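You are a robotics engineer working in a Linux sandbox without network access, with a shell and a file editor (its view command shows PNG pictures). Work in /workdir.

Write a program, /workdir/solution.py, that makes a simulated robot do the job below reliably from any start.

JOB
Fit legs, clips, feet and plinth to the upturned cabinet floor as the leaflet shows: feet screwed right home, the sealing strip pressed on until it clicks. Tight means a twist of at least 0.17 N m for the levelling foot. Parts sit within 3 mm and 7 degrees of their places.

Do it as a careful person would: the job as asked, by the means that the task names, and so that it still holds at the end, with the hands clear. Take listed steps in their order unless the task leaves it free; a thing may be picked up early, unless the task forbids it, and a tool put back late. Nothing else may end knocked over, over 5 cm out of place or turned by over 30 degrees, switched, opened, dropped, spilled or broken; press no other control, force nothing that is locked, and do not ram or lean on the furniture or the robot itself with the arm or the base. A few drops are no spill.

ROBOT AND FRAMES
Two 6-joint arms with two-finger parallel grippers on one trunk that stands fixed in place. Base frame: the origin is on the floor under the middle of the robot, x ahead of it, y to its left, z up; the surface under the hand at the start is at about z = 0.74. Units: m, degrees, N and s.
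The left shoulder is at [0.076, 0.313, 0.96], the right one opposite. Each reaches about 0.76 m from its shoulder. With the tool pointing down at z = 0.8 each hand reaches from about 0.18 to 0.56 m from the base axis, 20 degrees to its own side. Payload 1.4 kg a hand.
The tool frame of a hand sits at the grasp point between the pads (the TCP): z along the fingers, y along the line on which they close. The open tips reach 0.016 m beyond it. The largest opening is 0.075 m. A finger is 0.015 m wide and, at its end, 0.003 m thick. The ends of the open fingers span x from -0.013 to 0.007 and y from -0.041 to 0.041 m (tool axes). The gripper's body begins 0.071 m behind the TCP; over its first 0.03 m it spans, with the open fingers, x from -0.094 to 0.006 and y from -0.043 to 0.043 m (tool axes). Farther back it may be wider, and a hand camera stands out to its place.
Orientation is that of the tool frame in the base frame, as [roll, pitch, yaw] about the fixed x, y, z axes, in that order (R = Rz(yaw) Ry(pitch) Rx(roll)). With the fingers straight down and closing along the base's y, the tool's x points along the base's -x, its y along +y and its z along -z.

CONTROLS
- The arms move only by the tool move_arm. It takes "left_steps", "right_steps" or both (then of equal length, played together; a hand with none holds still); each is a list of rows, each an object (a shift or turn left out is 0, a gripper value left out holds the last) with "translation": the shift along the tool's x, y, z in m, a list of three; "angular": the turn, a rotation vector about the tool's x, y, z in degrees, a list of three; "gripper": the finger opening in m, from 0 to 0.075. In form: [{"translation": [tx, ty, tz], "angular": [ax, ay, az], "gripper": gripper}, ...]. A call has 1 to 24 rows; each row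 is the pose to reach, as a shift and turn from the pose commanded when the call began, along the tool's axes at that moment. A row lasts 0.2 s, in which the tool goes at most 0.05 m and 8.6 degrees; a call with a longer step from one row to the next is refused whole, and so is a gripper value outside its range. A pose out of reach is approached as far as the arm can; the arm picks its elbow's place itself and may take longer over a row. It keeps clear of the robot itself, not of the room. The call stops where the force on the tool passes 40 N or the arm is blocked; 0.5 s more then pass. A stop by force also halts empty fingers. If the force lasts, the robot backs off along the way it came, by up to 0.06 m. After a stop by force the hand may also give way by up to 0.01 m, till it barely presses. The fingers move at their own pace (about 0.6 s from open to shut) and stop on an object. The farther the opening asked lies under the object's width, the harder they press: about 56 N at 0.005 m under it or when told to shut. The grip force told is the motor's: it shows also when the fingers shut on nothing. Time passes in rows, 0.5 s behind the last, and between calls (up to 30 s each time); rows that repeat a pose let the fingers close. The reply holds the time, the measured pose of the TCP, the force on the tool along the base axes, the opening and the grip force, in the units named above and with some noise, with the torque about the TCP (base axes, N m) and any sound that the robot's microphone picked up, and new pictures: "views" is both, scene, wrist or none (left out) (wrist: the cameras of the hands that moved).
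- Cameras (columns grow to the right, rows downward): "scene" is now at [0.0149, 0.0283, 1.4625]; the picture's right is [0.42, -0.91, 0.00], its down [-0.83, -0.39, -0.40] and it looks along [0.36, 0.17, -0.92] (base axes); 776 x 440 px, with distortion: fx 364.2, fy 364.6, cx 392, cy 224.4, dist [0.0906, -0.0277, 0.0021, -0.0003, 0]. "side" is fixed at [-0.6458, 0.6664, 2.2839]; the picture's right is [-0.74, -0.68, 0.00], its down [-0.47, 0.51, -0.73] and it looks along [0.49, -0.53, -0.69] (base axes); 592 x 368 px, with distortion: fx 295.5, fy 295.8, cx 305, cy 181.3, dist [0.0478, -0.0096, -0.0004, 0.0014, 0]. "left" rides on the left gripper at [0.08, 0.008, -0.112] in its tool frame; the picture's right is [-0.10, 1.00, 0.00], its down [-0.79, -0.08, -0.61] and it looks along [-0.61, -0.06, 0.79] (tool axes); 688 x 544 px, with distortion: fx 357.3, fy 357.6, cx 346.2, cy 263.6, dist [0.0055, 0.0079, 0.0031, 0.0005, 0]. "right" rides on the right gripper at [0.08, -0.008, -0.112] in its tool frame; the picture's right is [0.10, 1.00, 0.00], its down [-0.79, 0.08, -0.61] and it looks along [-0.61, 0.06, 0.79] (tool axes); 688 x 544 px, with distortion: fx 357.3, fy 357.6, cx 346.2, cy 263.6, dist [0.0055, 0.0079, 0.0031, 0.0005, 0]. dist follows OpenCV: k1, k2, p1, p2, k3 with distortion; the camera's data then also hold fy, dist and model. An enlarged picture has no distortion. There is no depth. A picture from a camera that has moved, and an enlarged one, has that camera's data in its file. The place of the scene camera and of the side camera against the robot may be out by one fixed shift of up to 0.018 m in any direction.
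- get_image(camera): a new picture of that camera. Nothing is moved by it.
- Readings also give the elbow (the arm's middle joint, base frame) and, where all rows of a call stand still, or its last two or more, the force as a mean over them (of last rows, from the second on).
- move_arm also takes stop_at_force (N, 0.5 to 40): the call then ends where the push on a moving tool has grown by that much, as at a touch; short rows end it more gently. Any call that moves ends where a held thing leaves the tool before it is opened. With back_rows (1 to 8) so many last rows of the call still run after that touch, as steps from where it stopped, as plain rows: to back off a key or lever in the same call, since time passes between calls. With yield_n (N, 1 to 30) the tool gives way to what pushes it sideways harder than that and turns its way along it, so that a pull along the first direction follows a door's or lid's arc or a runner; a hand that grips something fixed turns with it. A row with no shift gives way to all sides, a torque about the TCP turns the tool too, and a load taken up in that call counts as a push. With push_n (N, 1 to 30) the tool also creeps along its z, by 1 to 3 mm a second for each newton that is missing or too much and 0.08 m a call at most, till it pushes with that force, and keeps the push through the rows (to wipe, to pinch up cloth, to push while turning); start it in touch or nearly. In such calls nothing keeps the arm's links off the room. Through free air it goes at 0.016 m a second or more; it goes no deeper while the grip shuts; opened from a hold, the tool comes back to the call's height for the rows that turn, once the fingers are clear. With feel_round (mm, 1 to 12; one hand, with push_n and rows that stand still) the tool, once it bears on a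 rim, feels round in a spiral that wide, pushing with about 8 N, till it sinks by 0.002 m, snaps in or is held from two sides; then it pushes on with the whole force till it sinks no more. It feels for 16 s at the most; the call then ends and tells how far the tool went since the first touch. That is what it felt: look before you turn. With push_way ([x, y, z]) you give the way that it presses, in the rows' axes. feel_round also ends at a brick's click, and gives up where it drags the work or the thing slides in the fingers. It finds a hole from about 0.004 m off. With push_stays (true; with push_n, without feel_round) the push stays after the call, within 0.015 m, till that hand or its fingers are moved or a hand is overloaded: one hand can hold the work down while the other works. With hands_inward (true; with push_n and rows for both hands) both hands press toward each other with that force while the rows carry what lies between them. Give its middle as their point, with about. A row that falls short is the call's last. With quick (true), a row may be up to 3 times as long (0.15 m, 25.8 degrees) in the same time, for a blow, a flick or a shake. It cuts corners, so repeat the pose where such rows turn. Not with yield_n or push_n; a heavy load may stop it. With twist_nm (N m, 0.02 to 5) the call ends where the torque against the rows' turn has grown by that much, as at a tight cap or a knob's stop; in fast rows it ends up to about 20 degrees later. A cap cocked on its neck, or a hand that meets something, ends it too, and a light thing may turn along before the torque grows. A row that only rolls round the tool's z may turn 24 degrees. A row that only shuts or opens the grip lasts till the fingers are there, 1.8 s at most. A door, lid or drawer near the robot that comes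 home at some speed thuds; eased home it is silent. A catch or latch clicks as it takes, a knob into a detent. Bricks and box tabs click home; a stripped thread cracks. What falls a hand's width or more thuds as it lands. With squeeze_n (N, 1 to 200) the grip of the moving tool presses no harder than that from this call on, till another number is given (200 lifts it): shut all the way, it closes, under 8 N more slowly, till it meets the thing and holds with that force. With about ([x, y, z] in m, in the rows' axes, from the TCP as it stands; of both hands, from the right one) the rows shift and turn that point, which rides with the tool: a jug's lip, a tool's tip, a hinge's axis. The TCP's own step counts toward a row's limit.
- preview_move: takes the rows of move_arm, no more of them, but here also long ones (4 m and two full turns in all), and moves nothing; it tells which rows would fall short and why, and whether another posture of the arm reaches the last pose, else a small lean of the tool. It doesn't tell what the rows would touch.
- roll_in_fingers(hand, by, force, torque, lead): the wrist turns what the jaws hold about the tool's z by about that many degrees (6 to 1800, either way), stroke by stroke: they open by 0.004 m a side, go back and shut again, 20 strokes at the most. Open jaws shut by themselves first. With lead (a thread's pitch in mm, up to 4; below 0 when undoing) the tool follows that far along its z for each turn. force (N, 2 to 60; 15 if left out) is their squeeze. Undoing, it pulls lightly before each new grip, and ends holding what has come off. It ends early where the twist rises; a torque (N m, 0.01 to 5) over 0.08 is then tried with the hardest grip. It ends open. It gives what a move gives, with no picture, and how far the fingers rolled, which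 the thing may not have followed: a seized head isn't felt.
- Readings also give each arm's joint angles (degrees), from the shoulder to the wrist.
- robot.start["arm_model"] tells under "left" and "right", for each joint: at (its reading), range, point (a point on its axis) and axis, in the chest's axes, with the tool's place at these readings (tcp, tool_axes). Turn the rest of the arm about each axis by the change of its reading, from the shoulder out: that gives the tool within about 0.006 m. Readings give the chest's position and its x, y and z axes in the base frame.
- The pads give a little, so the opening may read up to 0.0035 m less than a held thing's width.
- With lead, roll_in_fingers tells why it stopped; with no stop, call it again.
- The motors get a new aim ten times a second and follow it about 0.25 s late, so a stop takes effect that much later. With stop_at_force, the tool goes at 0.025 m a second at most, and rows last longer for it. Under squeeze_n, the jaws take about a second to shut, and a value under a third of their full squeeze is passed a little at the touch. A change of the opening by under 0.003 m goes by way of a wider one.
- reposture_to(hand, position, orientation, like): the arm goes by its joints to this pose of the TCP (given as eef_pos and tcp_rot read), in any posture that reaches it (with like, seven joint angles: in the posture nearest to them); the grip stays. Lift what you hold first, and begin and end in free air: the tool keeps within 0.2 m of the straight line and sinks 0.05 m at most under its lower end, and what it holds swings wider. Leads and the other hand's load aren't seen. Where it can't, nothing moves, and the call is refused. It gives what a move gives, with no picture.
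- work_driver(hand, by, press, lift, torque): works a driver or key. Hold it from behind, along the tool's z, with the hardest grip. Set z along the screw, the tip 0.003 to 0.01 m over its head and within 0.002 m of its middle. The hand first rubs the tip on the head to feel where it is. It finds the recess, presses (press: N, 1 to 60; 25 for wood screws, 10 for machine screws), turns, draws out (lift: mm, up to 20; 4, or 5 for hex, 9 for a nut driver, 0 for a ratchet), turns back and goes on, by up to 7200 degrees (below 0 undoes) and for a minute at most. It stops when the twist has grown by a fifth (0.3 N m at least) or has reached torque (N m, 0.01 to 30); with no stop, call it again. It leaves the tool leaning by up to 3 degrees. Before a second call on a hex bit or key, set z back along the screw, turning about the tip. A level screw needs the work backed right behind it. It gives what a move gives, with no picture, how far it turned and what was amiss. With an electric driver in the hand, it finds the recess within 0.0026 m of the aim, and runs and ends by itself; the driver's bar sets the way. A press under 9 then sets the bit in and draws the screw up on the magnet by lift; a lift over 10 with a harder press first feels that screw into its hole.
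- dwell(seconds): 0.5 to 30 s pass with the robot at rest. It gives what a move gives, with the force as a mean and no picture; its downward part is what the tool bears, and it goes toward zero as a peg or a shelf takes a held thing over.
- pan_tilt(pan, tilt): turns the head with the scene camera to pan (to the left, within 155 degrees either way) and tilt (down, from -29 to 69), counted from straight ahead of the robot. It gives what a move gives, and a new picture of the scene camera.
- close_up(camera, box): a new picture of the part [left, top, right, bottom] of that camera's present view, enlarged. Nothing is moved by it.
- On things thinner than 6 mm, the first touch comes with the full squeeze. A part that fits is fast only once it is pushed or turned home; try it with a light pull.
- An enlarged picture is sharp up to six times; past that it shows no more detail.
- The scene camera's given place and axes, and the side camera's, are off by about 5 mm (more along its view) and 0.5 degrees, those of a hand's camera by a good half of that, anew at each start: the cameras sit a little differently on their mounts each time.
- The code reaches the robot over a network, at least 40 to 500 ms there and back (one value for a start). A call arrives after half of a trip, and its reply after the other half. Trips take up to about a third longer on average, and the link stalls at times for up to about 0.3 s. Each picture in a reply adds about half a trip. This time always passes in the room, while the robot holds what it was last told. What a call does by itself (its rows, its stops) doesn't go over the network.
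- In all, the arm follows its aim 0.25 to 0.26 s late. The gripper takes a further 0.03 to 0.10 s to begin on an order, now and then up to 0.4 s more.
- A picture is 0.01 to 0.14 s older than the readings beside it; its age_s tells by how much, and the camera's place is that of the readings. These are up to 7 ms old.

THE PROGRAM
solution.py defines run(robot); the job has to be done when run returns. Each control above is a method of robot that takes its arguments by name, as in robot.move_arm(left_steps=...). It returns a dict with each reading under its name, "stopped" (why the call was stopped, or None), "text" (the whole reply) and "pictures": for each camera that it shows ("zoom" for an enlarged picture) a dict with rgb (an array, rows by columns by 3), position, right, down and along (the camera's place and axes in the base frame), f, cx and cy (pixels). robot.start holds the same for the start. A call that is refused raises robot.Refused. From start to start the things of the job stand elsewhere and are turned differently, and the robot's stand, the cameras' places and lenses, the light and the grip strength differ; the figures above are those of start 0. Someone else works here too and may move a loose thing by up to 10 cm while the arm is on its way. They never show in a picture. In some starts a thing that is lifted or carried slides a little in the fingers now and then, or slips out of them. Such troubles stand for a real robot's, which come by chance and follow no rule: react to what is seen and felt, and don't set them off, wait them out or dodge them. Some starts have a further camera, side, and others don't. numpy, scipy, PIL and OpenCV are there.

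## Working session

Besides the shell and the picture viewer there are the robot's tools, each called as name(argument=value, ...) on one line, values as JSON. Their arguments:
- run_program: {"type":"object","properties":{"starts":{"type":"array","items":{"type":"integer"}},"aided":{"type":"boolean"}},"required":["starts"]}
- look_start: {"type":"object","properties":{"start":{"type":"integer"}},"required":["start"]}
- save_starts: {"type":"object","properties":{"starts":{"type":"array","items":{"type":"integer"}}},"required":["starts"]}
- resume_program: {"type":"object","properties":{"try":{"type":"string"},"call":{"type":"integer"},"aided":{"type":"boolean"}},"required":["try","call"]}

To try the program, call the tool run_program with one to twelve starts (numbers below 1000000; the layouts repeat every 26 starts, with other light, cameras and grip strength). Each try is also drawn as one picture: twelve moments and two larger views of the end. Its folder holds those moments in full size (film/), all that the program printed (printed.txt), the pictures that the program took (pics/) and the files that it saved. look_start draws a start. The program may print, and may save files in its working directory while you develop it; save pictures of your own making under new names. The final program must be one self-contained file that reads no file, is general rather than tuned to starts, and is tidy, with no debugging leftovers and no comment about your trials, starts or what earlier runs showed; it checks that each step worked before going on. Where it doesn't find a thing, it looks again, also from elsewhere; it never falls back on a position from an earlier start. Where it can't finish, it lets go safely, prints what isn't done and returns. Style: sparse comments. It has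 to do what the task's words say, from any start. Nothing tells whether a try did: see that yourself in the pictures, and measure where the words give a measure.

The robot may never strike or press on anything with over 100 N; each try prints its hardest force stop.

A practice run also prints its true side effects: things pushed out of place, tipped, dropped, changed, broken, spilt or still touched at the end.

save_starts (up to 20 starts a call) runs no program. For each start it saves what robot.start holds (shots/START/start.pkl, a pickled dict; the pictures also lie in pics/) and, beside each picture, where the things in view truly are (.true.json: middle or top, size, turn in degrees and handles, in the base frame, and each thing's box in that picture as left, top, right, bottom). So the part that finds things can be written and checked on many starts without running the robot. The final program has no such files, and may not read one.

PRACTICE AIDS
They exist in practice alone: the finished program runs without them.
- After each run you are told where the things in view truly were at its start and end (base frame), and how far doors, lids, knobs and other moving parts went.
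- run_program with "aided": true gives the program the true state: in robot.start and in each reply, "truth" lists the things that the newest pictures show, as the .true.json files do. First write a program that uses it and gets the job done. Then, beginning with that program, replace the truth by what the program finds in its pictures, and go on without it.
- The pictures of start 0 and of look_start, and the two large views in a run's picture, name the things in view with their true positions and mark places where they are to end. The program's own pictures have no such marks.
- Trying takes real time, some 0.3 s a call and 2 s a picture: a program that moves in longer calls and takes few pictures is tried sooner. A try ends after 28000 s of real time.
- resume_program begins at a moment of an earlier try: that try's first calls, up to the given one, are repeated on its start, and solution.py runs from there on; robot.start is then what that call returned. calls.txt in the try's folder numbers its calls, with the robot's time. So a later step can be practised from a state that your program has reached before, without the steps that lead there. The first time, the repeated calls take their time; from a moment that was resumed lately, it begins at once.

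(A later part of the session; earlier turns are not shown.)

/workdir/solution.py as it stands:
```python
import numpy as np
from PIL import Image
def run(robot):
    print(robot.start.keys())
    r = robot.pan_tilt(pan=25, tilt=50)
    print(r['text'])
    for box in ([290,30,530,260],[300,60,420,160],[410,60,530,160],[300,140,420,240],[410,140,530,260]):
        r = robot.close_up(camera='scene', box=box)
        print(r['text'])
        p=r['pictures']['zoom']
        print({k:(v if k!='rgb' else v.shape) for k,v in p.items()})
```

View /workdir/runs/003_start0/film.png

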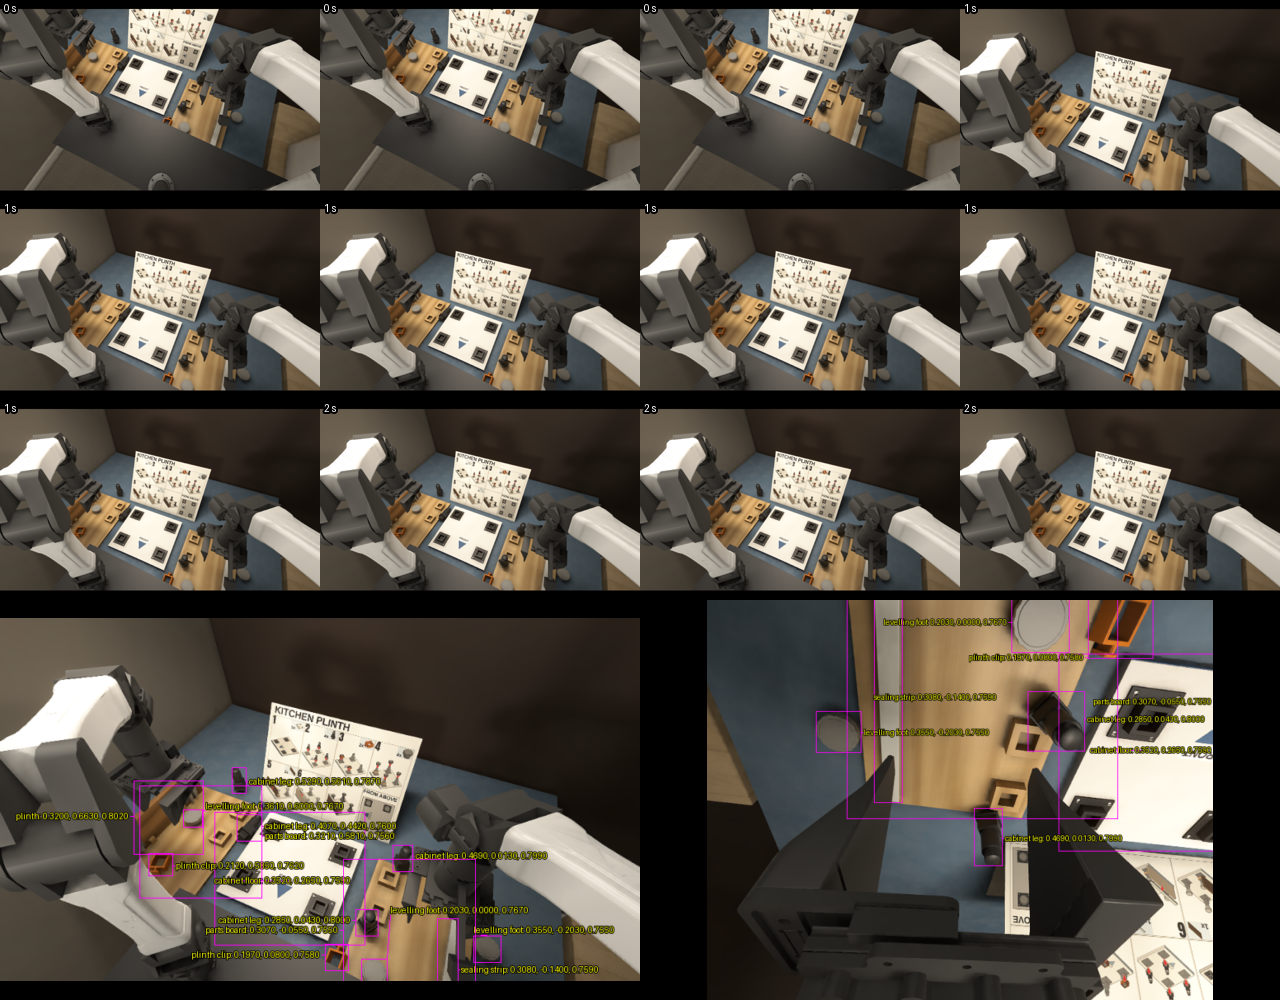

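View /workdir/runs/003_start0/pics/002_zoom.png

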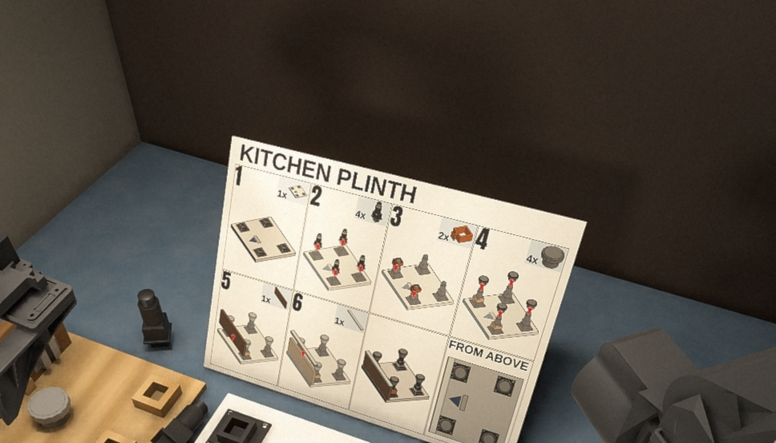

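View /workdir/runs/003_start0/pics/005_zoom.png

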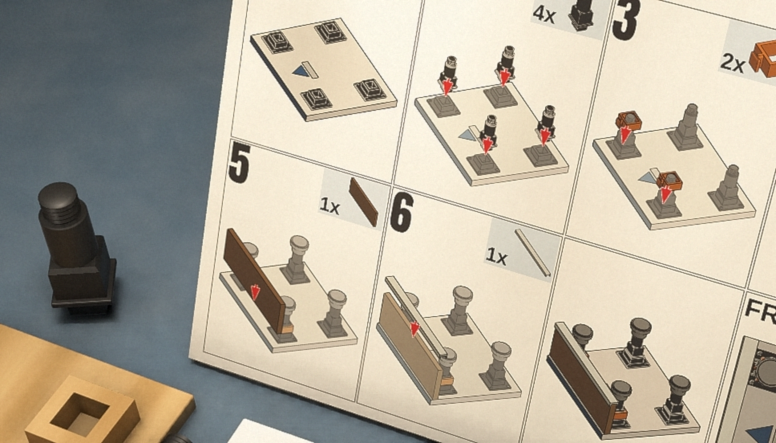

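View /workdir/runs/003_start0/pics/006_zoom.png

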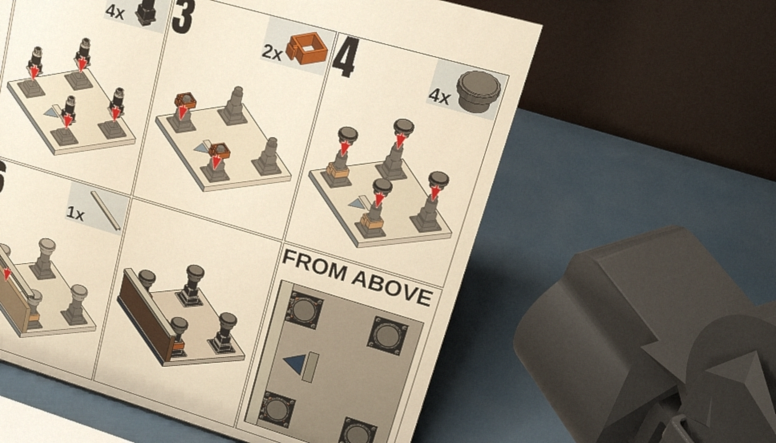

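```bash
cd /workdir && mkdir -p tools out && cat > tools/lay.py <<'EOF'
import json,glob,pickle,numpy as np
for s in range(26):
    th={}
    for f in glob.glob(f'shots/{s}/pics/*.true.json'):
        for t in json.load(open(f))['things']:
            th[(t['name'],tuple(t['centre']))]=t
    d=pickle.load(open(f'shots/{s}/start.pkl','rb'))
    print('== start',s,d['left_eef_pos'],d['right_eef_pos'],d['head pan, tilt'],d['chest position'])
    for k in sorted(th):
        t=th[k]; print('  %-15s %s yaw %5.0f tilt %4s z %s %s'%(t['name'],t['centre'],t['yaw'],t['tilt'],t['foot_top_z'], t['size'] if t['name'] in('cabinet floor','plinth','parts board') else ''), {a:b for a,b in t.items() if a not in('name','centre','yaw','tilt','foot_top_z','size','box')} or '')
EOF
python3 tools/lay.py > out/lay.txt; head -130 out/lay.txt
python3 - <<'EOF'
from PIL import Image
import pickle
for k,rng in enumerate([range(0,6),range(6,12),range(12,18),range(18,26)]):
    im=Image.new('RGB',(776*2,440*((len(rng)+1)//2)))
    for i,s in enumerate(rng):
        d=pickle.load(open(f'/workdir/shots/{s}/start.pkl','rb'))
        im.paste(Image.fromarray(d['pictures']['scene']['rgb']),((i%2)*776,(i//2)*440))
    im.save(f'/workdir/out/sheet{k}.png')
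EOF
```

```text
== start 0 [0.2412, 0.4828, 1.0006] [0.2666, -0.0588, 0.9616] [24.9, 66.7] [-0.0002, -0.0001, 0.9601]
  cabinet floor   [0.352, 0.265, 0.759] yaw   -88 tilt    0 z [0.74, 0.778] [0.3, 0.27, 0.038] 
  cabinet leg     [0.285, 0.043, 0.8] yaw   146 tilt    4 z [0.751, 0.848]  
  cabinet leg     [0.407, 0.442, 0.76] yaw   108 tilt  101 z [0.727, 0.793]  
  cabinet leg     [0.469, 0.013, 0.799] yaw  -153 tilt    0 z [0.752, 0.846]  
  cabinet leg     [0.529, 0.561, 0.787] yaw   120 tilt    0 z [0.74, 0.834]  
  levelling foot  [0.203, 0.0, 0.767] yaw   112 tilt    0 z [0.752, 0.783]  
  levelling foot  [0.324, 0.725, 0.755] yaw     2 tilt    0 z [0.74, 0.771]  
  levelling foot  [0.355, -0.203, 0.755] yaw   159 tilt    0 z [0.74, 0.771]  
  levelling foot  [0.361, 0.6, 0.767] yaw    -4 tilt    0 z [0.752, 0.783]  
  parts board     [0.307, -0.055, 0.755] yaw   -89 tilt    0 z [0.74, 0.771] [0.25, 0.33, 0.031] 
  parts board     [0.321, 0.581, 0.756] yaw   -89 tilt    0 z [0.74, 0.772] [0.25, 0.33, 0.032] 
  plinth          [0.32, 0.663, 0.802] yaw  -179 tilt    0 z [0.752, 0.852] [0.3, 0.028, 0.1] 
  plinth clip     [0.197, 0.08, 0.758] yaw    91 tilt   26 z [0.74, 0.775]  
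  plinth clip     [0.212, 0.585, 0.762] yaw   -68 tilt    0 z [0.752, 0.772]  
  sealing strip   [0.308, -0.14, 0.759] yaw     1 tilt    0 z [0.752, 0.766]  
== start 1 [0.2705, 0.4501, 0.9608] [0.3473, -0.1886, 0.9614] [13.9, 61.0] [0.0001, 0.0, 0.9599]
  cabinet floor   [0.495, 0.16, 0.759] yaw   -90 tilt    0 z [0.74, 0.778] [0.3, 0.27, 0.038] 
  cabinet leg     [0.409, -0.008, 0.759] yaw   110 tilt  100 z [0.727, 0.791]  
  cabinet leg     [0.571, 0.461, 0.768] yaw   -47 tilt   94 z [0.747, 0.789]  
  cabinet leg     [0.59, -0.065, 0.801] yaw   -90 tilt    0 z [0.754, 0.848]  
  cabinet leg     [0.727, 0.413, 0.756] yaw    -7 tilt   94 z [0.735, 0.777]  
  levelling foot  [0.292, 0.232, 0.755] yaw   -86 tilt    0 z [0.74, 0.771]  
  levelling foot  [0.294, -0.101, 0.762] yaw   -94 tilt   70 z [0.728, 0.796]  
  levelling foot  [0.295, 0.466, 0.762] yaw    68 tilt   70 z [0.723, 0.8]  
  levelling foot  [0.5, -0.33, 0.755] yaw   -19 tilt    0 z [0.74, 0.771]  
  parts board     [0.475, -0.15, 0.755] yaw   -90 tilt    0 z [0.74, 0.771] [0.25, 0.33, 0.031] 
  parts board     [0.475, 0.47, 0.756] yaw   -90 tilt    0 z [0.74, 0.772] [0.25, 0.33, 0.032] 
  plinth          [0.457, 0.628, 0.8] yaw    75 tilt    4 z [0.74, 0.86] [0.3, 0.028, 0.1] 
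  plinth clip     [0.386, 0.353, 0.762] yaw    90 tilt    0 z [0.752, 0.772]  
  plinth clip     [0.406, -0.14, 0.762] yaw     6 tilt    0 z [0.752, 0.772]  
  sealing strip   [0.501, -0.262, 0.759] yaw     0 tilt    0 z [0.752, 0.766]  
== start 2 [0.2302, 0.4985, 0.9974] [0.2691, -0.0563, 0.9612] [27.9, 64.3] [0.0001, 0.0001, 0.9599]
  cabinet floor   [0.395, 0.26, 0.759] yaw   -90 tilt    0 z [0.74, 0.778] [0.3, 0.27, 0.038] 
  cabinet leg     [0.332, 0.068, 0.799] yaw  -153 tilt    0 z [0.752, 0.846]  
  cabinet leg     [0.334, 0.608, 0.799] yaw  -151 tilt    0 z [0.752, 0.846]  
  cabinet leg     [0.431, 0.436, 0.76] yaw   -89 tilt  100 z [0.727, 0.792]  
  cabinet leg     [0.442, -0.023, 0.768] yaw   -95 tilt   94 z [0.747, 0.789]  
  levelling foot  [0.262, 0.621, 0.767] yaw    85 tilt    0 z [0.752, 0.783]  
  levelling foot  [0.284, -0.078, 0.767] yaw   103 tilt    0 z [0.752, 0.783]  
  levelling foot  [0.456, 0.596, 0.767] yaw   142 tilt    0 z [0.752, 0.783]  
  levelling foot  [0.461, -0.194, 0.761] yaw   -81 tilt   24 z [0.735, 0.788]  
  parts board     [0.375, -0.05, 0.755] yaw   -90 tilt    0 z [0.74, 0.771] [0.25, 0.33, 0.031] 
  parts board     [0.377, 0.583, 0.756] yaw   -96 tilt    0 z [0.74, 0.772] [0.25, 0.33, 0.032] 
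  plinth          [0.415, 0.786, 0.754] yaw   163 tilt   90 z [0.74, 0.768] [0.3, 0.028, 0.1] 
  plinth clip     [0.211, 0.084, 0.759] yaw   -26 tilt   17 z [0.74, 0.778]  
  plinth clip     [0.223, 0.555, 0.762] yaw  -100 tilt    0 z [0.752, 0.772]  
  sealing strip   [0.375, -0.135, 0.759] yaw     0 tilt    0 z [0.752, 0.766]  
== start 3 [0.2752, 0.4419, 0.9601] [0.3387, -0.2031, 0.9614] [20.8, 64.1] [0.0001, -0.0001, 0.96]
  cabinet floor   [0.411, 0.178, 0.759] yaw   -93 tilt    0 z [0.74, 0.778] [0.3, 0.27, 0.038] 
  cabinet leg     [0.358, -0.155, 0.799] yaw   143 tilt    0 z [0.752, 0.846]  
  cabinet leg     [0.439, 0.39, 0.799] yaw    86 tilt    0 z [0.752, 0.846]  
  cabinet leg     [0.559, 0.022, 0.756] yaw   -20 tilt   94 z [0.735, 0.777]  
  cabinet leg     [0.559, 0.343, 0.763] yaw  -149 tilt   88 z [0.739, 0.787]  
  levelling foot  [0.383, 0.532, 0.767] yaw    64 tilt    0 z [0.752, 0.783]  
  levelling foot  [0.471, -0.147, 0.767] yaw   -96 tilt    0 z [0.752, 0.783]  
  levelling foot  [0.525, 0.499, 0.767] yaw   168 tilt    0 z [0.752, 0.783]  
  levelling foot  [0.576, -0.179, 0.755] yaw   -83 tilt    0 z [0.74, 0.771]  
  parts board     [0.367, 0.487, 0.756] yaw   -88 tilt    0 z [0.74, 0.772] [0.25, 0.33, 0.032] 
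  parts board     [0.385, -0.156, 0.755] yaw   -87 tilt    0 z [0.74, 0.771] [0.25, 0.33, 0.031] 
  plinth          [0.358, 0.664, 0.797] yaw  -154 tilt    6 z [0.74, 0.854] [0.3, 0.028, 0.1] 
  plinth clip     [0.245, 0.419, 0.762] yaw   -94 tilt    0 z [0.752, 0.772]  
  plinth clip     [0.335, -0.045, 0.762] yaw    90 tilt    0 z [0.752, 0.772]  
  sealing strip   [0.381, -0.276, 0.759] yaw   157 tilt    0 z [0.752, 0.766]  
== start 4 [0.2828, 0.4321, 0.9608] [0.35, -0.1834, 0.9616] [17.3, 62.8] [0.0002, -0.0003, 0.9601]
  cabinet floor   [0.418, 0.154, 0.759] yaw   -90 tilt    0 z [0.74, 0.778] [0.3, 0.27, 0.038] 
  cabinet leg     [0.343, -0.115, 0.799] yaw   -90 tilt    0 z [0.752, 0.846]  
  cabinet leg     [0.394, 0.311, 0.771] yaw   144 tilt   81 z [0.741, 0.8]  
  cabinet leg     [0.486, -0.107, 0.801] yaw   -96 tilt    0 z [0.754, 0.848]  
  cabinet leg     [0.49, 0.451, 0.768] yaw  -159 tilt   94 z [0.747, 0.789]  
  levelling foot  [0.327, -0.184, 0.767] yaw   -48 tilt    0 z [0.752, 0.783]  
  levelling foot  [0.33, 0.389, 0.767] yaw  -115 tilt    0 z [0.752, 0.783]  
  levelling foot  [0.461, -0.181, 0.767] yaw    95 tilt    0 z [0.752, 0.783]  
  levelling foot  [0.579, 0.434, 0.755] yaw  -145 tilt    0 z [0.74, 0.771]  
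  parts board     [0.363, -0.18, 0.755] yaw   -96 tilt    0 z [0.74, 0.771] [0.25, 0.33, 0.031] 
  parts board     [0.381, 0.48, 0.756] yaw   -91 tilt    0 z [0.74, 0.772] [0.25, 0.33, 0.032] 
  plinth          [0.346, 0.643, 0.8] yaw   -89 tilt    4 z [0.739, 0.86] [0.3, 0.028, 0.1] 
  plinth clip     [0.207, 0.447, 0.759] yaw   -57 tilt   25 z [0.736, 0.782]  
  plinth clip     [0.258, -0.065, 0.762] yaw   -19 tilt    0 z [0.752, 0.772]  
  sealing strip   [0.318, -0.267, 0.759] yaw   -12 tilt    0 z [0.752, 0.766]  
== start 5 [0.2568, 0.4624, 0.9601] [0.2595, -0.087, 1.0074] [20.9, 62.0] [-0.0, -0.0, 0.9601]
  cabinet floor   [0.444, 0.198, 0.759] yaw   -91 tilt    0 z [0.74, 0.778] [0.3, 0.27, 0.038] 
  cabinet leg     [0.445, -0.015, 0.801] yaw   -90 tilt    0 z [0.754, 0.848]  
  cabinet leg     [0.465, 0.371, 0.756] yaw   -84 tilt   94 z [0.735, 0.777]  
  cabinet leg     [0.54, -0.015, 0.801] yaw   -90 tilt    0 z [0.754, 0.848]  
  cabinet leg     [0.622, 0.498, 0.787] yaw   -55 tilt    0 z [0.74, 0.834]  
  levelling foot  [0.238, 0.526, 0.762] yaw  -137 tilt   70 z [0.728, 0.796]  
  levelling foot  [0.477, -0.111, 0.767] yaw   103 tilt    0 z [0.752, 0.783]  
  levelling foot  [0.54, 0.476, 0.767] yaw    68 tilt    0 z [0.752, 0.783]  
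  levelling foot  [0.577, -0.113, 0.767] yaw   115 tilt    0 z [0.752, 0.783]  
  parts board     [0.425, -0.1, 0.755] yaw   -90 tilt    0 z [0.74, 0.771] [0.25, 0.33, 0.031] 
  parts board     [0.425, 0.52, 0.756] yaw   -90 tilt    0 z [0.74, 0.772] [0.25, 0.33, 0.032] 
  plinth          [0.405, 0.744, 0.754] yaw   -10 tilt   90 z [0.74, 0.768] [0.3, 0.028, 0.1] 
  plinth clip     [0.354, -0.033, 0.762] yaw   -34 tilt    0 z [0.752, 0.772]  
  plinth clip     [0.357, 0.481, 0.762] yaw   -65 tilt    0 z [0.752, 0.772]  
  sealing strip   [0.432, -0.222, 0.759] yaw   174 tilt    0 z [0.752, 0.766]  
== start 6 [0.2487, 0.4725, 0.9608] [0.3224, -0.0883, 0.962] [19.2, 63.8] [0.0, 0.0001, 0.9599]
  cabinet floor   [0.446, 0.241, 0.759] yaw   -89 tilt    0 z [0.74, 0.778] [0.3, 0.27, 0.038] 
  cabinet leg     [0.396, 0.447, 0.799] yaw    44 tilt    0 z [0.752, 0.846]  
  cabinet leg     [0.442, -0.005, 0.801] yaw   -87 tilt    0 z [0.754, 0.848]  
  cabinet leg     [0.503, -0.033, 0.8] yaw  -107 tilt    4 z [0.751, 0.849]  
  cabinet leg     [0.602, 0.477, 0.787] yaw   179 tilt    0 z [0.74, 0.834]  
  levelling foot  [0.377, 0.021, 0.767] yaw    21 tilt    0 z [0.752, 0.783]  
  levelling foot  [0.398, 0.536, 0.767] yaw  -128 tilt    0 z [0.752, 0.783]  
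  levelling foot  [0.405, -0.071, 0.767] yaw    -2 tilt    0 z [0.752, 0.783]  
  levelling foot  [0.518, 0.582, 0.767] yaw   120 tilt    0 z [0.752, 0.783]  
  parts board     [0.426, 0.542, 0.756] yaw   -91 tilt    0 z [0.74, 0.772] [0.25, 0.33, 0.032] 
  parts board     [0.427, -0.091, 0.755] yaw   -87 tilt    0 z [0.74, 0.771] [0.25, 0.33, 0.031] 
  plinth          [0.47, 0.746, 0.754] yaw   173 tilt   90 z [0.74, 0.768] [0.3, 0.028, 0.1] 
  plinth clip     [0.289, -0.085, 0.762] yaw  -174 tilt    0 z [0.752, 0.772]  
  plinth clip     [0.304, 0.522, 0.762] yaw   -48 tilt    0 z [0.752, 0.772]  
  sealing strip   [0.413, -0.209, 0.759] yaw  -175 tilt    0 z [0.752, 0.766]  
== start 7 [0.2766, 0.4375, 0.9606] [0.3253, -0.2243, 0.9611] [21.9, 66.7] [-0.0001, 0.0001, 0.9599]
  cabinet floor   [0.346, 0.151, 0.759] yaw   -88 tilt    0 z [0.74, 0.778] [0.3, 0.27, 0.038] 
  cabinet leg     [0.283, 0.347, 0.799] yaw    97 tilt    0 z [0.752, 0.846]  
  cabinet leg     [0.308, -0.064, 0.799] yaw     1 tilt    0 z [0.752, 0.846]  
  cabinet leg     [0.433, 0.431, 0.768] yaw    12 tilt   94 z [0.747, 0.789]  
  cabinet leg     [0.447, -0.127, 0.799] yaw   162 tilt    0 z [0.752, 0.846]  
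  levelling foot  [0.316, 0.457, 0.767] yaw   -94 tilt    0 z [0.752, 0.783]  
  levelling foot  [0.389, -0.311, 0.761] yaw    75 tilt   24 z [0.735, 0.788]  
  levelling foot  [0.521, -0.121, 0.755] yaw   -76 tilt    0 z [0.74, 0.771]  
  levelling foot  [0.563, 0.422, 0.755] yaw   133 tilt  180 z [0.74, 0.771]  
  parts board     [0.325, 0.47, 0.756] yaw   -90 tilt    0 z [0.74, 0.772] [0.25, 0.33, 0.032] 
  parts board     [0.34, -0.17, 0.755] yaw   -88 tilt    0 z [0.74, 0.771] [0.25, 0.33, 0.031] 
  plinth          [0.325, 0.552, 0.802] yaw   180 tilt    0 z [0.752, 0.852] [0.3, 0.028, 0.1] 
  plinth clip     [0.211, 0.364, 0.762] yaw   131 tilt    0 z [0.752, 0.772]  
  plinth clip     [0.28, -0.195, 0.762] yaw   -40 tilt    0 z [0.752, 0.772]  
  sealing strip   [0.343, -0.255, 0.759] yaw     2 tilt    0 z [0.752, 0.766]  
== start 8 [0.2787, 0.4347, 0.9606] [0.3463, -0.1903, 0.9627] [20.0, 64.4] [0.0001, -0.0, 0.9598]
  cabinet floor   [0.458, 0.149, 0.759] yaw   -93 tilt    0 z [0.74, 0.778] [0.3, 0.27, 0.038] 
```

View /workdir/out/sheet0.png

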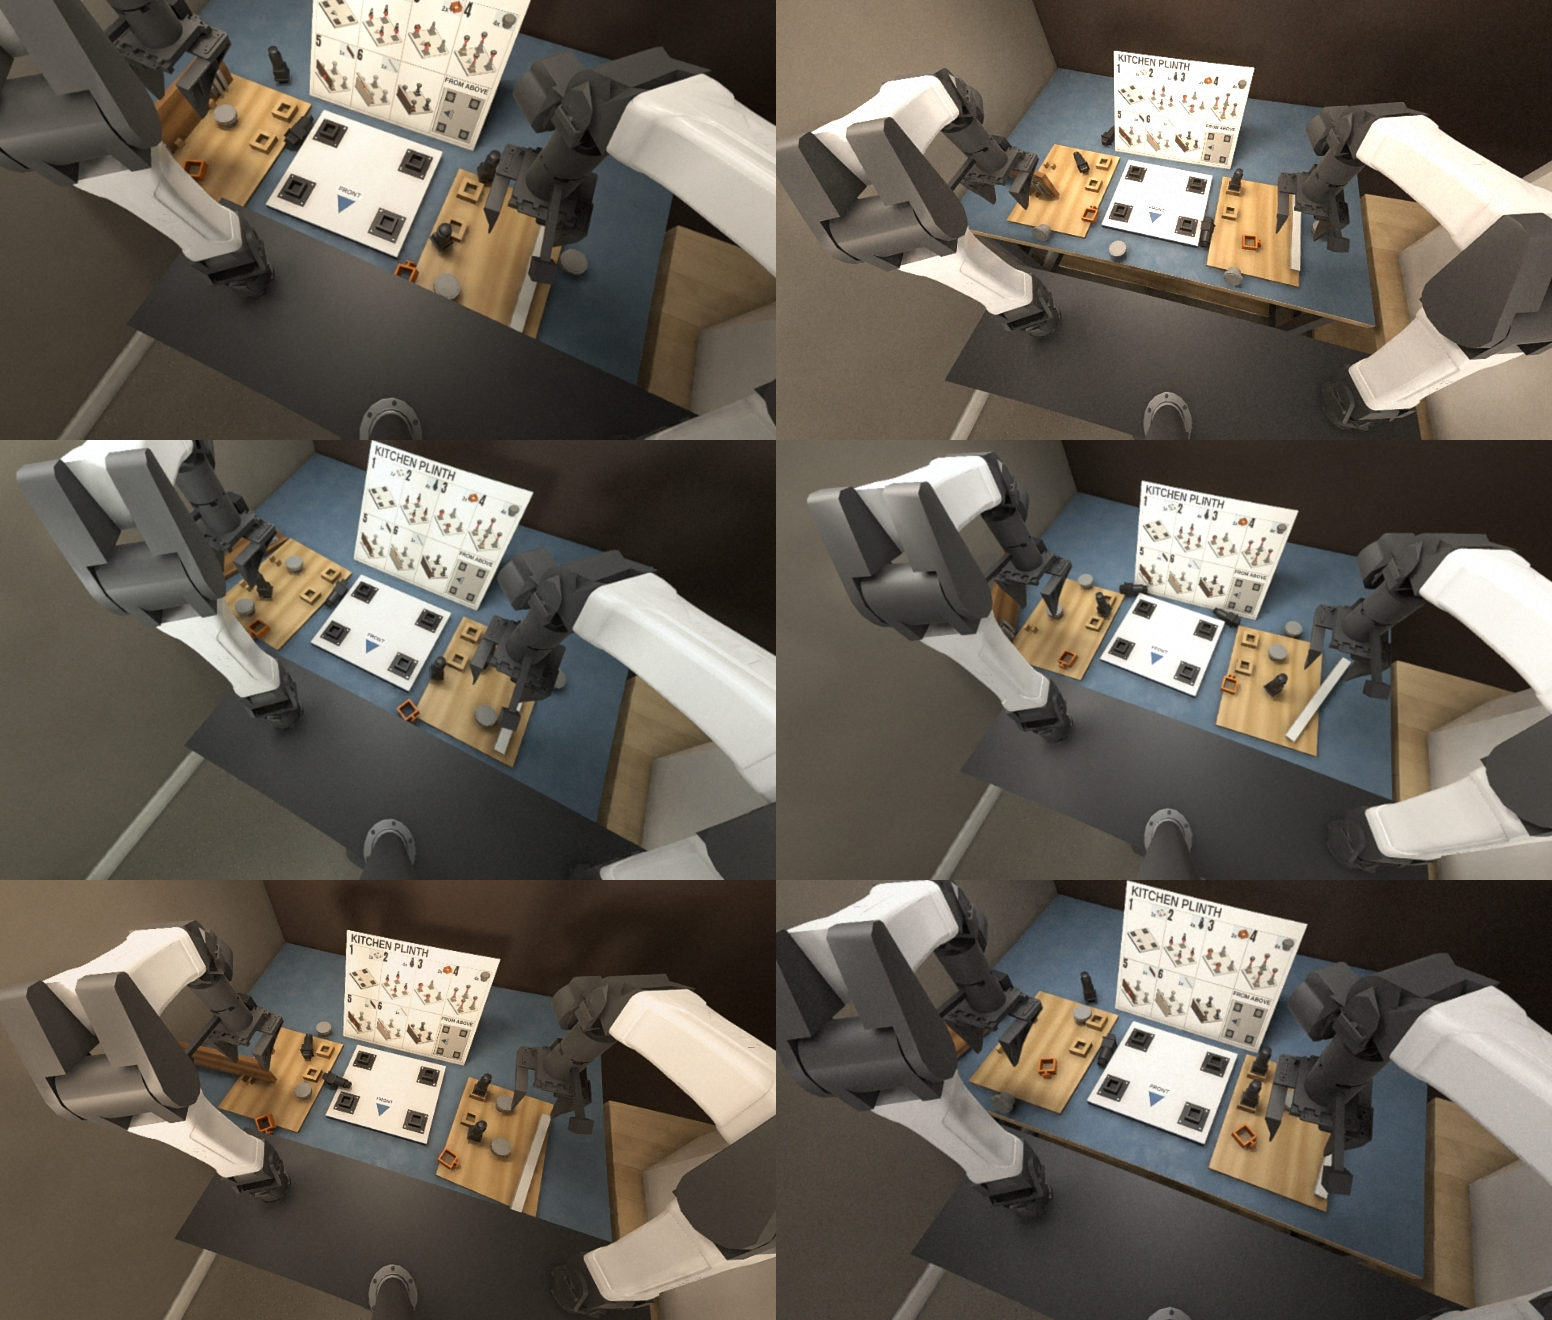

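```bash
cd /workdir && cat > tools/lay2.py <<'EOF'
import json,glob,pickle,numpy as np
for s in range(26):
    th={}
    for f in glob.glob(f'shots/{s}/pics/*.true.json'):
        for t in json.load(open(f))['things']:
            th[(t['name'],tuple(t['centre']))]=t
    out=[]
    for n,ab in (('cabinet floor','F'),('cabinet leg','L'),('levelling foot','f'),('plinth clip','c'),('plinth','P'),('sealing strip','S')):
        l=[th[k] for k in sorted(th) if k[0]==n]
        out.append(ab+':'+' '.join('(%.2f,%.2f%s%s)'%(t['centre'][0],t['centre'][1],' y%d'%t['yaw'] if (ab in 'FPS' or t['tilt']>10) else '',' T%d'%t['tilt'] if t['tilt'] else '') for t in l))
    print(s,' '.join(out))
EOF
python3 tools/lay2.py
```

```text
0 F:(0.35,0.27 y-88) L:(0.28,0.04 T4) (0.41,0.44 y108 T101) (0.47,0.01) (0.53,0.56) f:(0.20,0.00) (0.32,0.72) (0.35,-0.20) (0.36,0.60) c:(0.20,0.08 y91 T26) (0.21,0.58) P:(0.32,0.66 y-179) S:(0.31,-0.14 y1)
1 F:(0.49,0.16 y-90) L:(0.41,-0.01 y110 T100) (0.57,0.46 y-47 T94) (0.59,-0.07) (0.73,0.41 y-7 T94) f:(0.29,0.23) (0.29,-0.10 y-94 T70) (0.29,0.47 y68 T70) (0.50,-0.33) c:(0.39,0.35) (0.41,-0.14) P:(0.46,0.63 y75 T4) S:(0.50,-0.26 y0)
2 F:(0.40,0.26 y-90) L:(0.33,0.07) (0.33,0.61) (0.43,0.44 y-89 T100) (0.44,-0.02 y-95 T94) f:(0.26,0.62) (0.28,-0.08) (0.46,0.60) (0.46,-0.19 y-81 T24) c:(0.21,0.08 y-26 T17) (0.22,0.56) P:(0.41,0.79 y163 T90) S:(0.38,-0.14 y0)
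3 F:(0.41,0.18 y-93) L:(0.36,-0.15) (0.44,0.39) (0.56,0.02 y-20 T94) (0.56,0.34 y-149 T88) f:(0.38,0.53) (0.47,-0.15) (0.53,0.50) (0.58,-0.18) c:(0.24,0.42) (0.34,-0.04) P:(0.36,0.66 y-154 T6) S:(0.38,-0.28 y157)
4 F:(0.42,0.15 y-90) L:(0.34,-0.12) (0.39,0.31 y144 T81) (0.49,-0.11) (0.49,0.45 y-159 T94) f:(0.33,-0.18) (0.33,0.39) (0.46,-0.18) (0.58,0.43) c:(0.21,0.45 y-57 T25) (0.26,-0.07) P:(0.35,0.64 y-89 T4) S:(0.32,-0.27 y-12)
5 F:(0.44,0.20 y-91) L:(0.45,-0.01) (0.47,0.37 y-84 T94) (0.54,-0.01) (0.62,0.50) f:(0.24,0.53 y-137 T70) (0.48,-0.11) (0.54,0.48) (0.58,-0.11) c:(0.35,-0.03) (0.36,0.48) P:(0.41,0.74 y-10 T90) S:(0.43,-0.22 y174)
6 F:(0.45,0.24 y-89) L:(0.40,0.45) (0.44,-0.01) (0.50,-0.03 T4) (0.60,0.48) f:(0.38,0.02) (0.40,0.54) (0.41,-0.07) (0.52,0.58) c:(0.29,-0.09) (0.30,0.52) P:(0.47,0.75 y173 T90) S:(0.41,-0.21 y-175)
7 F:(0.35,0.15 y-88) L:(0.28,0.35) (0.31,-0.06) (0.43,0.43 y12 T94) (0.45,-0.13) f:(0.32,0.46) (0.39,-0.31 y75 T24) (0.52,-0.12) (0.56,0.42 y133 T180) c:(0.21,0.36) (0.28,-0.20) P:(0.33,0.55 y180) S:(0.34,-0.26 y2)
8 F:(0.46,0.15 y-93) L:(0.51,-0.07) (0.57,0.44 y-171 T94) (0.60,0.49) (0.68,-0.11) f:(0.42,0.49) (0.44,0.38) (0.51,-0.16) (0.64,-0.25) c:(0.34,0.38) (0.39,-0.15) P:(0.48,0.56 y-177) S:(0.41,-0.27 y23)
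9 F:(0.41,0.21 y88) L:(0.39,0.41) (0.41,0.05 y-168 T80) (0.48,0.53) (0.49,-0.06 y56 T94) f:(0.39,0.68) (0.39,0.51) (0.42,-0.25) (0.63,-0.12) c:(0.31,0.43) (0.36,-0.04) P:(0.42,0.60 y180) S:(0.44,-0.19 y2)
10 F:(0.46,0.15 y-92) L:(0.47,-0.01 y78 T103) (0.48,0.37 T4) (0.59,-0.05) (0.62,0.48) f:(0.25,0.30) (0.38,-0.17) (0.56,-0.17) (0.58,0.38) c:(0.28,-0.07) (0.34,0.48) P:(0.50,0.58 y77) S:(0.46,-0.28 y-18 T12)
11 F:(0.55,0.21 y-90) L:(0.46,-0.04) (0.46,0.40) (0.58,-0.07) (0.64,0.45) f:(0.32,0.02 y-41 T23) (0.40,0.53) (0.58,-0.24) c:(0.34,0.44 y-2 T21) (0.39,-0.12) P:(0.51,0.61 y-177) S:(0.52,-0.19 y7)
12 F:(0.47,0.10 y-90) L:(0.37,-0.11) (0.44,-0.16 T5) (0.45,0.34) (0.59,0.30) f:(0.35,-0.23) (0.39,0.56) (0.46,-0.34) (0.46,0.45) c:(0.22,-0.22 y146 T21) (0.32,0.42) P:(0.42,0.50 y180) S:(0.41,-0.29 y4)
13 F:(0.45,0.17 y-92) L:(0.47,-0.07 y78 T76) (0.49,0.45 y92 T100) (0.61,-0.08) (0.64,0.42) f:(0.31,-0.25) (0.36,-0.03) (0.41,0.50) (0.49,0.49) c:(0.34,-0.12) (0.36,0.43) P:(0.52,0.60 y175) S:(0.51,-0.25 y19)
14 F:(0.50,0.12 y-92) L:(0.41,0.39) (0.45,-0.15) (0.58,0.41) (0.64,-0.08) f:(0.48,-0.36) (0.49,0.42) (0.68,-0.15) c:(0.31,0.29 y-156 T18) (0.33,-0.20) P:(0.47,0.51 y-179) S:(0.47,-0.28 y0)
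15 F:(0.44,0.10 y-174) L:(0.40,-0.14) (0.46,0.25 y76 T71) (0.58,0.31) (0.67,-0.13 y89 T94) f:(0.48,0.32) (0.51,-0.20) (0.61,0.47 y100 T70) (0.62,-0.19 y136 T70) c:(0.31,0.39) (0.37,-0.20) P:(0.41,0.61 y5 T90) S:(0.41,-0.39 y-5 T180)
16 F:(0.43,0.21 y-91) L:(0.40,0.43) (0.46,0.06 y-29 T83) (0.58,-0.04) (0.58,0.52) f:(0.23,-0.17) (0.23,0.57) (0.30,-0.10) (0.57,0.58 y-95 T70) c:(0.28,0.01) (0.30,0.48) P:(0.38,0.71 y20) S:(0.44,-0.23 y157 T11)
17 F:(0.40,0.25 y-89) L:(0.37,-0.01 T5) (0.44,0.41 y-15 T80) (0.46,0.05) (0.49,0.53) f:(0.37,0.75) (0.42,0.55) (0.57,-0.02) (0.58,-0.10) c:(0.21,0.03 y-84 T23) (0.30,0.57) P:(0.38,0.65 y180) S:(0.37,-0.16 y154)
18 F:(0.50,0.23 y-92) L:(0.44,0.47) (0.46,-0.13 y62 T94) (0.52,-0.06 y-96 T94) (0.59,0.49) f:(0.49,0.56) (0.50,-0.16) (0.62,0.56) (0.67,-0.06) c:(0.31,0.44 y102 T20) (0.40,-0.04) P:(0.38,0.70 y-85 T4) S:(0.53,-0.27 y-172 T180)
19 F:(0.51,0.17 y-88) L:(0.43,0.49) (0.56,0.00 y3 T81) (0.63,-0.03) (0.67,0.45) f:(0.28,0.33) (0.35,-0.14) (0.54,-0.13) (0.56,0.51) c:(0.36,0.51) (0.40,-0.06) P:(0.50,0.64 y0) S:(0.48,-0.21 y-175)
20 F:(0.40,0.21 y-90) L:(0.33,0.02) (0.45,0.42 y3 T21) (0.48,0.42) (0.52,-0.01) f:(0.20,0.29) (0.24,-0.01) (0.33,-0.08) (0.51,0.50) c:(0.25,0.49) (0.26,-0.10) P:(0.38,0.57 y2) S:(0.37,-0.23 y36 T7)
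21 F:(0.50,0.16 y-87) L:(0.56,-0.06 y140 T71) (0.56,0.46) (0.68,-0.10) (0.68,0.41) f:(0.41,0.49) (0.41,0.61) (0.47,-0.33) (0.52,-0.17) c:(0.38,0.39) (0.44,-0.09) P:(0.45,0.56 y-175) S:(0.52,-0.26 y-180)
22 F:(0.47,0.19 y171) L:(0.46,0.53) (0.49,-0.07) (0.59,-0.07) (0.62,0.43) f:(0.29,-0.01 y49 T22) (0.49,0.66) (0.52,0.42) (0.68,-0.10) c:(0.31,0.40) (0.38,-0.11) P:(0.46,0.59 y179) S:(0.40,-0.25 y-149)
23 F:(0.36,0.16 y-89) L:(0.30,0.42 T5) (0.34,0.01 y1 T82) (0.44,-0.07) (0.56,0.50 y55 T94) f:(0.27,-0.04) (0.30,-0.15) (0.38,0.63 y90 T24) (0.39,0.47) c:(0.20,0.42) (0.20,-0.05) P:(0.34,0.58 y171) S:(0.35,-0.26 y-14)
24 F:(0.34,0.26 y-90) L:(0.25,0.47 y-64 T94) (0.28,0.00) (0.39,0.07) (0.40,0.42 y87 T78) f:(0.29,-0.21) (0.33,0.74) (0.48,0.02) (0.52,0.59) c:(0.18,0.02) (0.20,0.58) P:(0.33,0.65 y180) S:(0.26,-0.12 y-176)
25 F:(0.51,0.26 y-92) L:(0.39,0.01) (0.40,0.43 y-77 T100) (0.58,0.04) (0.66,0.41 y-163 T92) f:(0.36,0.61) (0.52,-0.21) (0.62,-0.10) (0.63,0.55) c:(0.27,0.04) (0.34,0.49) P:(0.49,0.77 y1 T90) S:(0.41,-0.11 y176)
```

```bash
cd /workdir && mkdir -p src exp && cat > src/geo.py <<'EOF'
import itertools
import math

import cv2
import numpy as np
from scipy import ndimage
from scipy.spatial.transform import Rotation

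UP = np.array([0.0, 0.0, 1.0])


def unit(v):
    v = np.asarray(v, float)
    return v / (np.linalg.norm(v, axis=-1, keepdims=True) + 1e-12)


def rot(vector):
    return cv2.Rodrigues(np.asarray(vector, float))[0]


def rot_vector(R):
    return Rotation.from_matrix(R).as_rotvec()


def rx(degrees):
    return rot([math.radians(degrees), 0, 0])


def ry(degrees):
    return rot([0, math.radians(degrees), 0])


def rz(degrees):
    return rot([0, 0, math.radians(degrees)])


def pose(R=None, p=(0, 0, 0)):
    T = np.eye(4)
    if R is not None:
        T[:3, :3] = R
    T[:3, 3] = p
    return T


def inv(T):
    return pose(T[:3, :3].T, -T[:3, :3].T @ T[:3, 3])


def apply(T, points):
    return np.asarray(points) @ T[:3, :3].T + T[:3, 3]


def shifted(T, shift):
    return pose(T[:3, :3], T[:3, 3] + shift)


def gap(A, B):
    """Distance (m) and angle (degrees) between two poses."""
    return (float(np.linalg.norm(A[:3, 3] - B[:3, 3])),
            math.degrees(np.linalg.norm(rot_vector(A[:3, :3].T @ B[:3, :3]))))


def blend(A, B, s):
    return pose(A[:3, :3] @ rot(s * rot_vector(A[:3, :3].T @ B[:3, :3])), (1 - s) * A[:3, 3] + s * B[:3, 3])


def angle(a, b):
    return math.degrees(math.acos(np.clip(unit(a) @ unit(b), -1, 1)))

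EOF
cat > exp/kin0.py <<'EOF'
SIDE = {'left': -1.0, 'right': 1.0}
LOW = np.radians([-140, -88, 14, -88, -88, -118])
HIGH = np.radians([140, 118, 175, 88, 88, 118])
UPPER, FORE, BEND, WRIST = 0.264, 0.25224, math.radians(13.76), 0.074
TOOL = np.array([0.0445, 0.0, 0.166])

def joints(hand, reading):
    q = np.radians(reading[hand + '_joint angles'])
    s = SIDE[hand]
    return np.array([s * q[0], q[1], q[3], q[4], s * (q[5] - math.pi / 2), s * q[6]])

def to_reading(hand, g):
    s = SIDE[hand]; g = np.degrees(g)
    return [s*g[0], g[1], 0.0, g[2], g[3], s*g[4]+90, s*g[5]]

def fk(hand, g):
    out = np.array([math.cos(g[0]), math.sin(g[0]), 0.0])
    n = np.cross(UP, out)
    d = lambda t: math.sin(t) * out + math.cos(t) * UP
    sh = np.array([0.06, -0.3 * SIDE[hand], 0.96]) + 0.02 * out
    el = sh + UPPER * d(g[1])
    w4 = el + FORE * d(g[1] + g[2] - BEND)
    a = d(g[1] + g[2] + g[3])
    w = w4 + WRIST * a
    x = np.cross(n, a)
    R = np.stack([x, n, a], 1) @ rot([g[4], 0, 0]) @ rot([0, 0, g[5]])
    return pose(R, w + R @ TOOL)

def ik(hand, T):
    T = np.asarray(T)
    R, p = T[..., :3, :3], T[..., :3, 3]
    w = p - R @ TOOL - np.array([0.06, -0.3 * SIDE[hand], 0.96])
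    g1 = np.arctan2(w[..., 1], w[..., 0])
    c, s = np.cos(g1), np.sin(g1)
    radial = R[..., 0, :] * c[..., None] + R[..., 1, :] * s[..., None]
    normal = R[..., 1, :] * c[..., None] - R[..., 0, :] * s[..., None]
    g5 = -np.arcsin(np.clip(normal[..., 2], -1, 1))
    g6 = np.arctan2(normal[..., 0], normal[..., 1])
    pitch = np.arctan2(radial[..., 2], R[..., 2, 2]) % (2 * math.pi)
    r = np.hypot(w[..., 0], w[..., 1]) - 0.02 - WRIST * np.sin(pitch)
    h = w[..., 2] - WRIST * np.cos(pitch)
    cosine = (r * r + h * h - UPPER ** 2 - FORE ** 2) / (2 * UPPER * FORE)
    e = np.arccos(np.clip(cosine, -1, 1))
    g2 = np.arctan2(r, h) - np.arctan2(FORE * np.sin(e), UPPER + FORE * np.cos(e))
    g3 = e + BEND
    g = np.stack([g1, g2, g3, pitch - g2 - g3, g5, g6], -1)
    room = np.minimum(g - LOW, HIGH - g).min(-1)
    return g, np.degrees(np.where(np.abs(cosine) < 1, room, -np.abs(cosine)+1-0.01))

def read_pose(r, hand):
    return pose(Rotation.from_euler('xyz', r[hand + '_tcp_rot'], degrees=True).as_matrix(), r[hand + '_eef_pos'])

def down(p, yaw=0, tilt=0):
    return pose(rz(yaw) @ ry(180 - tilt), p)

def rows_to(A, B, step=0.04, turn=7.0, n=None, grip=None):
    d, a = gap(A, B)
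    n = n or max(1, int(math.ceil(max(d / step, a / turn))))
    out = []
    for i in range(1, n + 1):
        D = inv(A) @ blend(A, B, i / n)
        row = {'translation': [float(x) for x in D[:3, 3]], 'angular': [float(x) for x in np.degrees(rot_vector(D[:3, :3]))]}
        if grip is not None: row['gripper'] = grip
        out.append(row)
    return out
EOF
cat src/geo.py exp/kin0.py > exp/base0.py
python3 - <<'EOF'
import sys; sys.path.insert(0,'/workdir/exp')
from base0 import *
import pickle
for s in range(0,26,3):
    d=pickle.load(open(f'/workdir/shots/{s}/start.pkl','rb'))
    for h in SIDE:
        g=joints(h,d); T=fk(h,g); M=read_pose(d,h)
        print(s,h,np.round((inv(M)@T)[:3,3]*1e3,1),round(gap(M,T)[1],2),np.degrees(ik(h,M)[0]-g).round(1), d['pictures'][h]['f'], apply(inv(M),d['pictures'][h]['position']).round(4))
EOF
```

```text
0 left [ 0.7 -0.1  0.1] 0.14 [-0.1  0.  -0.1 -0.1 -0.1 -0.1] 357.3 [ 0.0794  0.0076 -0.1121]
0 right [ 0.7 -0.3 -0.1] 0.04 [-0.   0.1 -0.1 -0.  -0.  -0. ] 357.3 [ 0.0802 -0.0086 -0.1121]
3 left [ 0.5  0.2 -0.5] 0.12 [-0.1  0.2 -0.1  0.  -0.  -0.1] 357.3 [ 0.0793  0.0065 -0.1122]
3 right [0.7 0.4 0.1] 0.06 [-0.1  0.1 -0.1  0.   0.  -0.1] 357.3 [ 0.081  -0.0084 -0.1124]
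6 left [ 0.5  0.3 -0.2] 0.11 [-0.1 -0.   0.  -0.1  0.  -0. ] 357.3 [ 0.0795  0.007  -0.1125]
6 right [ 0.7 -0.1  0.1] 0.13 [-0.   0.1 -0.1 -0.   0.  -0.1] 357.3 [ 0.0809 -0.0082 -0.1121]
9 left [ 0.6 -0.  -0.2] 0.11 [-0.1  0.1 -0.  -0.1 -0.   0. ] 357.3 [ 0.0786  0.0074 -0.1125]
9 right [ 0.7 -0.  -0.1] 0.1 [-0.   0.  -0.1 -0.1  0.  -0. ] 357.3 [ 0.0802 -0.0091 -0.1126]
12 left [ 1.   0.2 -0.2] 0.11 [-0.1  0.1 -0.1 -0.1  0.  -0.1] 357.3 [ 0.0813  0.0088 -0.1125]
12 right [ 0.7  0.  -0.3] 0.13 [-0.1  0.1 -0.  -0.1 -0.   0. ] 357.3 [ 0.0798 -0.0072 -0.1126]
15 left [ 0.4  0.1 -0.2] 0.04 [-0.   0.1 -0.1  0.  -0.  -0. ] 357.3 [ 0.0798  0.009  -0.1123]
15 right [ 0.5  0.1 -0.3] 0.0 [-0.   0.1 -0.1 -0.  -0.  -0. ] 357.3 [ 0.0794 -0.0078 -0.1123]
18 left [ 0.6 -0.  -0.7] 0.12 [-0.1  0.1  0.  -0.1 -0.1  0. ] 357.3 [ 0.079   0.0089 -0.1127]
18 right [ 0.7  0.2 -0. ] 0.11 [-0.1  0.1 -0.1 -0.  -0.  -0. ] 357.3 [ 0.0795 -0.0085 -0.1124]
21 left [ 0.6  0.  -0.7] 0.08 [-0.1  0.2 -0.  -0.1  0.  -0.1] 357.3 [ 0.0793  0.0084 -0.1124]
21 right [ 0.5  0.3 -0.6] 0.07 [-0.   0.1 -0.  -0.1  0.1 -0. ] 357.3 [ 0.0796 -0.0085 -0.1123]
24 left [ 0.6  0.  -0.2] 0.07 [-0.1  0.1 -0.1  0.   0.  -0.1] 357.3 [ 0.0789  0.0081 -0.1124]
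24 right [ 0.7  0.6 -0.2] 0.11 [-0.1  0.   0.  -0.   0.1 -0. ] 357.3 [ 0.0796 -0.0085 -0.1123]
```

```bash
cd /workdir && sed -i 's/TOOL = np.array(\[0.0445/TOOL = np.array([0.0439/' exp/kin0.py && cat > exp/util0.py <<'EOF'

import pickle, time, os
class Bot:
    def __init__(s, robot):
        s.robot = robot; s.r = robot.start; s.log = []
        s.cmd = {h: read_pose(s.r, h) for h in SIDE}
        s.truth = {}
        s.note(s.r, 'start')
    def note(s, r, tag):
        if 'left_eef_pos' in r: s.r = r
        e = {k: v for k, v in r.items() if k != 'pictures'}
        e['pictures'] = {c: dict(p) for c, p in r.get('pictures', {}).items()}
        e['tag'] = tag; e['cmd'] = {h: s.cmd[h].copy() for h in SIDE}
        s.log.append(e)
        if r.get('truth'): s.things = r['truth'] if isinstance(r['truth'], list) else r['truth']['things']
        return r
    def go(s, hand, T, grip=None, tag='', hold=0, step=0.04, turn=7.0, **kw):
        while True:
            A = s.cmd[hand]
            rows = rows_to(A, T, step, turn, grip=grip)
            B = T
            if len(rows) + hold > 24:
                B = blend(A, T, 20 / len(rows)); rows = rows[:20]
            else:
                rows += [rows[-1]] * hold
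            s.cmd[hand] = B
            r = s.note(s.robot.move_arm(**{hand + '_steps': rows}, **kw), tag)
            if r['stopped']:
                print('STOP', tag, r['stopped']); s.cmd[hand] = read_pose(r, hand); return r
            if B is T: return r
    def zoom(s, cam, box, tag=''):
        return s.note(s.robot.close_up(camera=cam, box=[int(b) for b in box]), tag)
    def save(s):
        for e in s.log:
            for p in e['pictures'].values():
                if 'rgb' in p: p['jpg'] = cv2.imencode('.png', p.pop('rgb')[..., ::-1])[1]
        pickle.dump(s.log, open('log.pkl', 'wb'))
def proj(p, X):
    d = np.asarray(X) - p['position']
    return np.array([p['cx'] + p['f'] * (d @ p['right']) / (d @ p['along']), p['cy'] + p['f'] * (d @ p['down']) / (d @ p['along'])])
EOF
cat > exp/e1.py <<'EOF'
def run(robot):
    b = Bot(robot)
    print(os.getcwd(), os.path.exists('/workdir/src'), os.cpu_count(), type(robot.start['truth']))
    t0 = time.time()
    r = b.go('left', down([0.10, 0.62, 1.0], 80)); print(r['text'], list(r['pictures']), time.time() - t0)
    print(gap(read_pose(r,'left'), b.cmd['left']))
    r = b.go('right', down([0.15, -0.6, 1.0], -70)); print(gap(read_pose(r,'right'), b.cmd['right']), time.time() - t0)
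    r = b.note(robot.get_image(camera='scene'), 'scene'); p = r['pictures']['scene']
    print(r['text'], time.time() - t0)
    for t in list(b.things):
        if t['name'] == 'parts board': continue
        c = proj(p, t['centre']); w = 65 if max(t['size']) < 0.2 else 130
        box = [max(0, c[0] - w), max(0, c[1] - w * .57), min(776, c[0] + w), min(440, c[1] + w * .57)]
        b.zoom('scene', box, t['name']); print(len(b.log), t['name'], t['centre'], time.time() - t0)
    print(robot.preview_move(left_steps=[{'translation':[0,0.5,0]}])['text'])
    print(robot.preview_move(left_steps=[{'translation':[0,0.01,0]}]))
    b.save()
EOF
cat src/geo.py exp/kin0.py exp/util0.py exp/e1.py > solution.py
```

```text
(no output)
```

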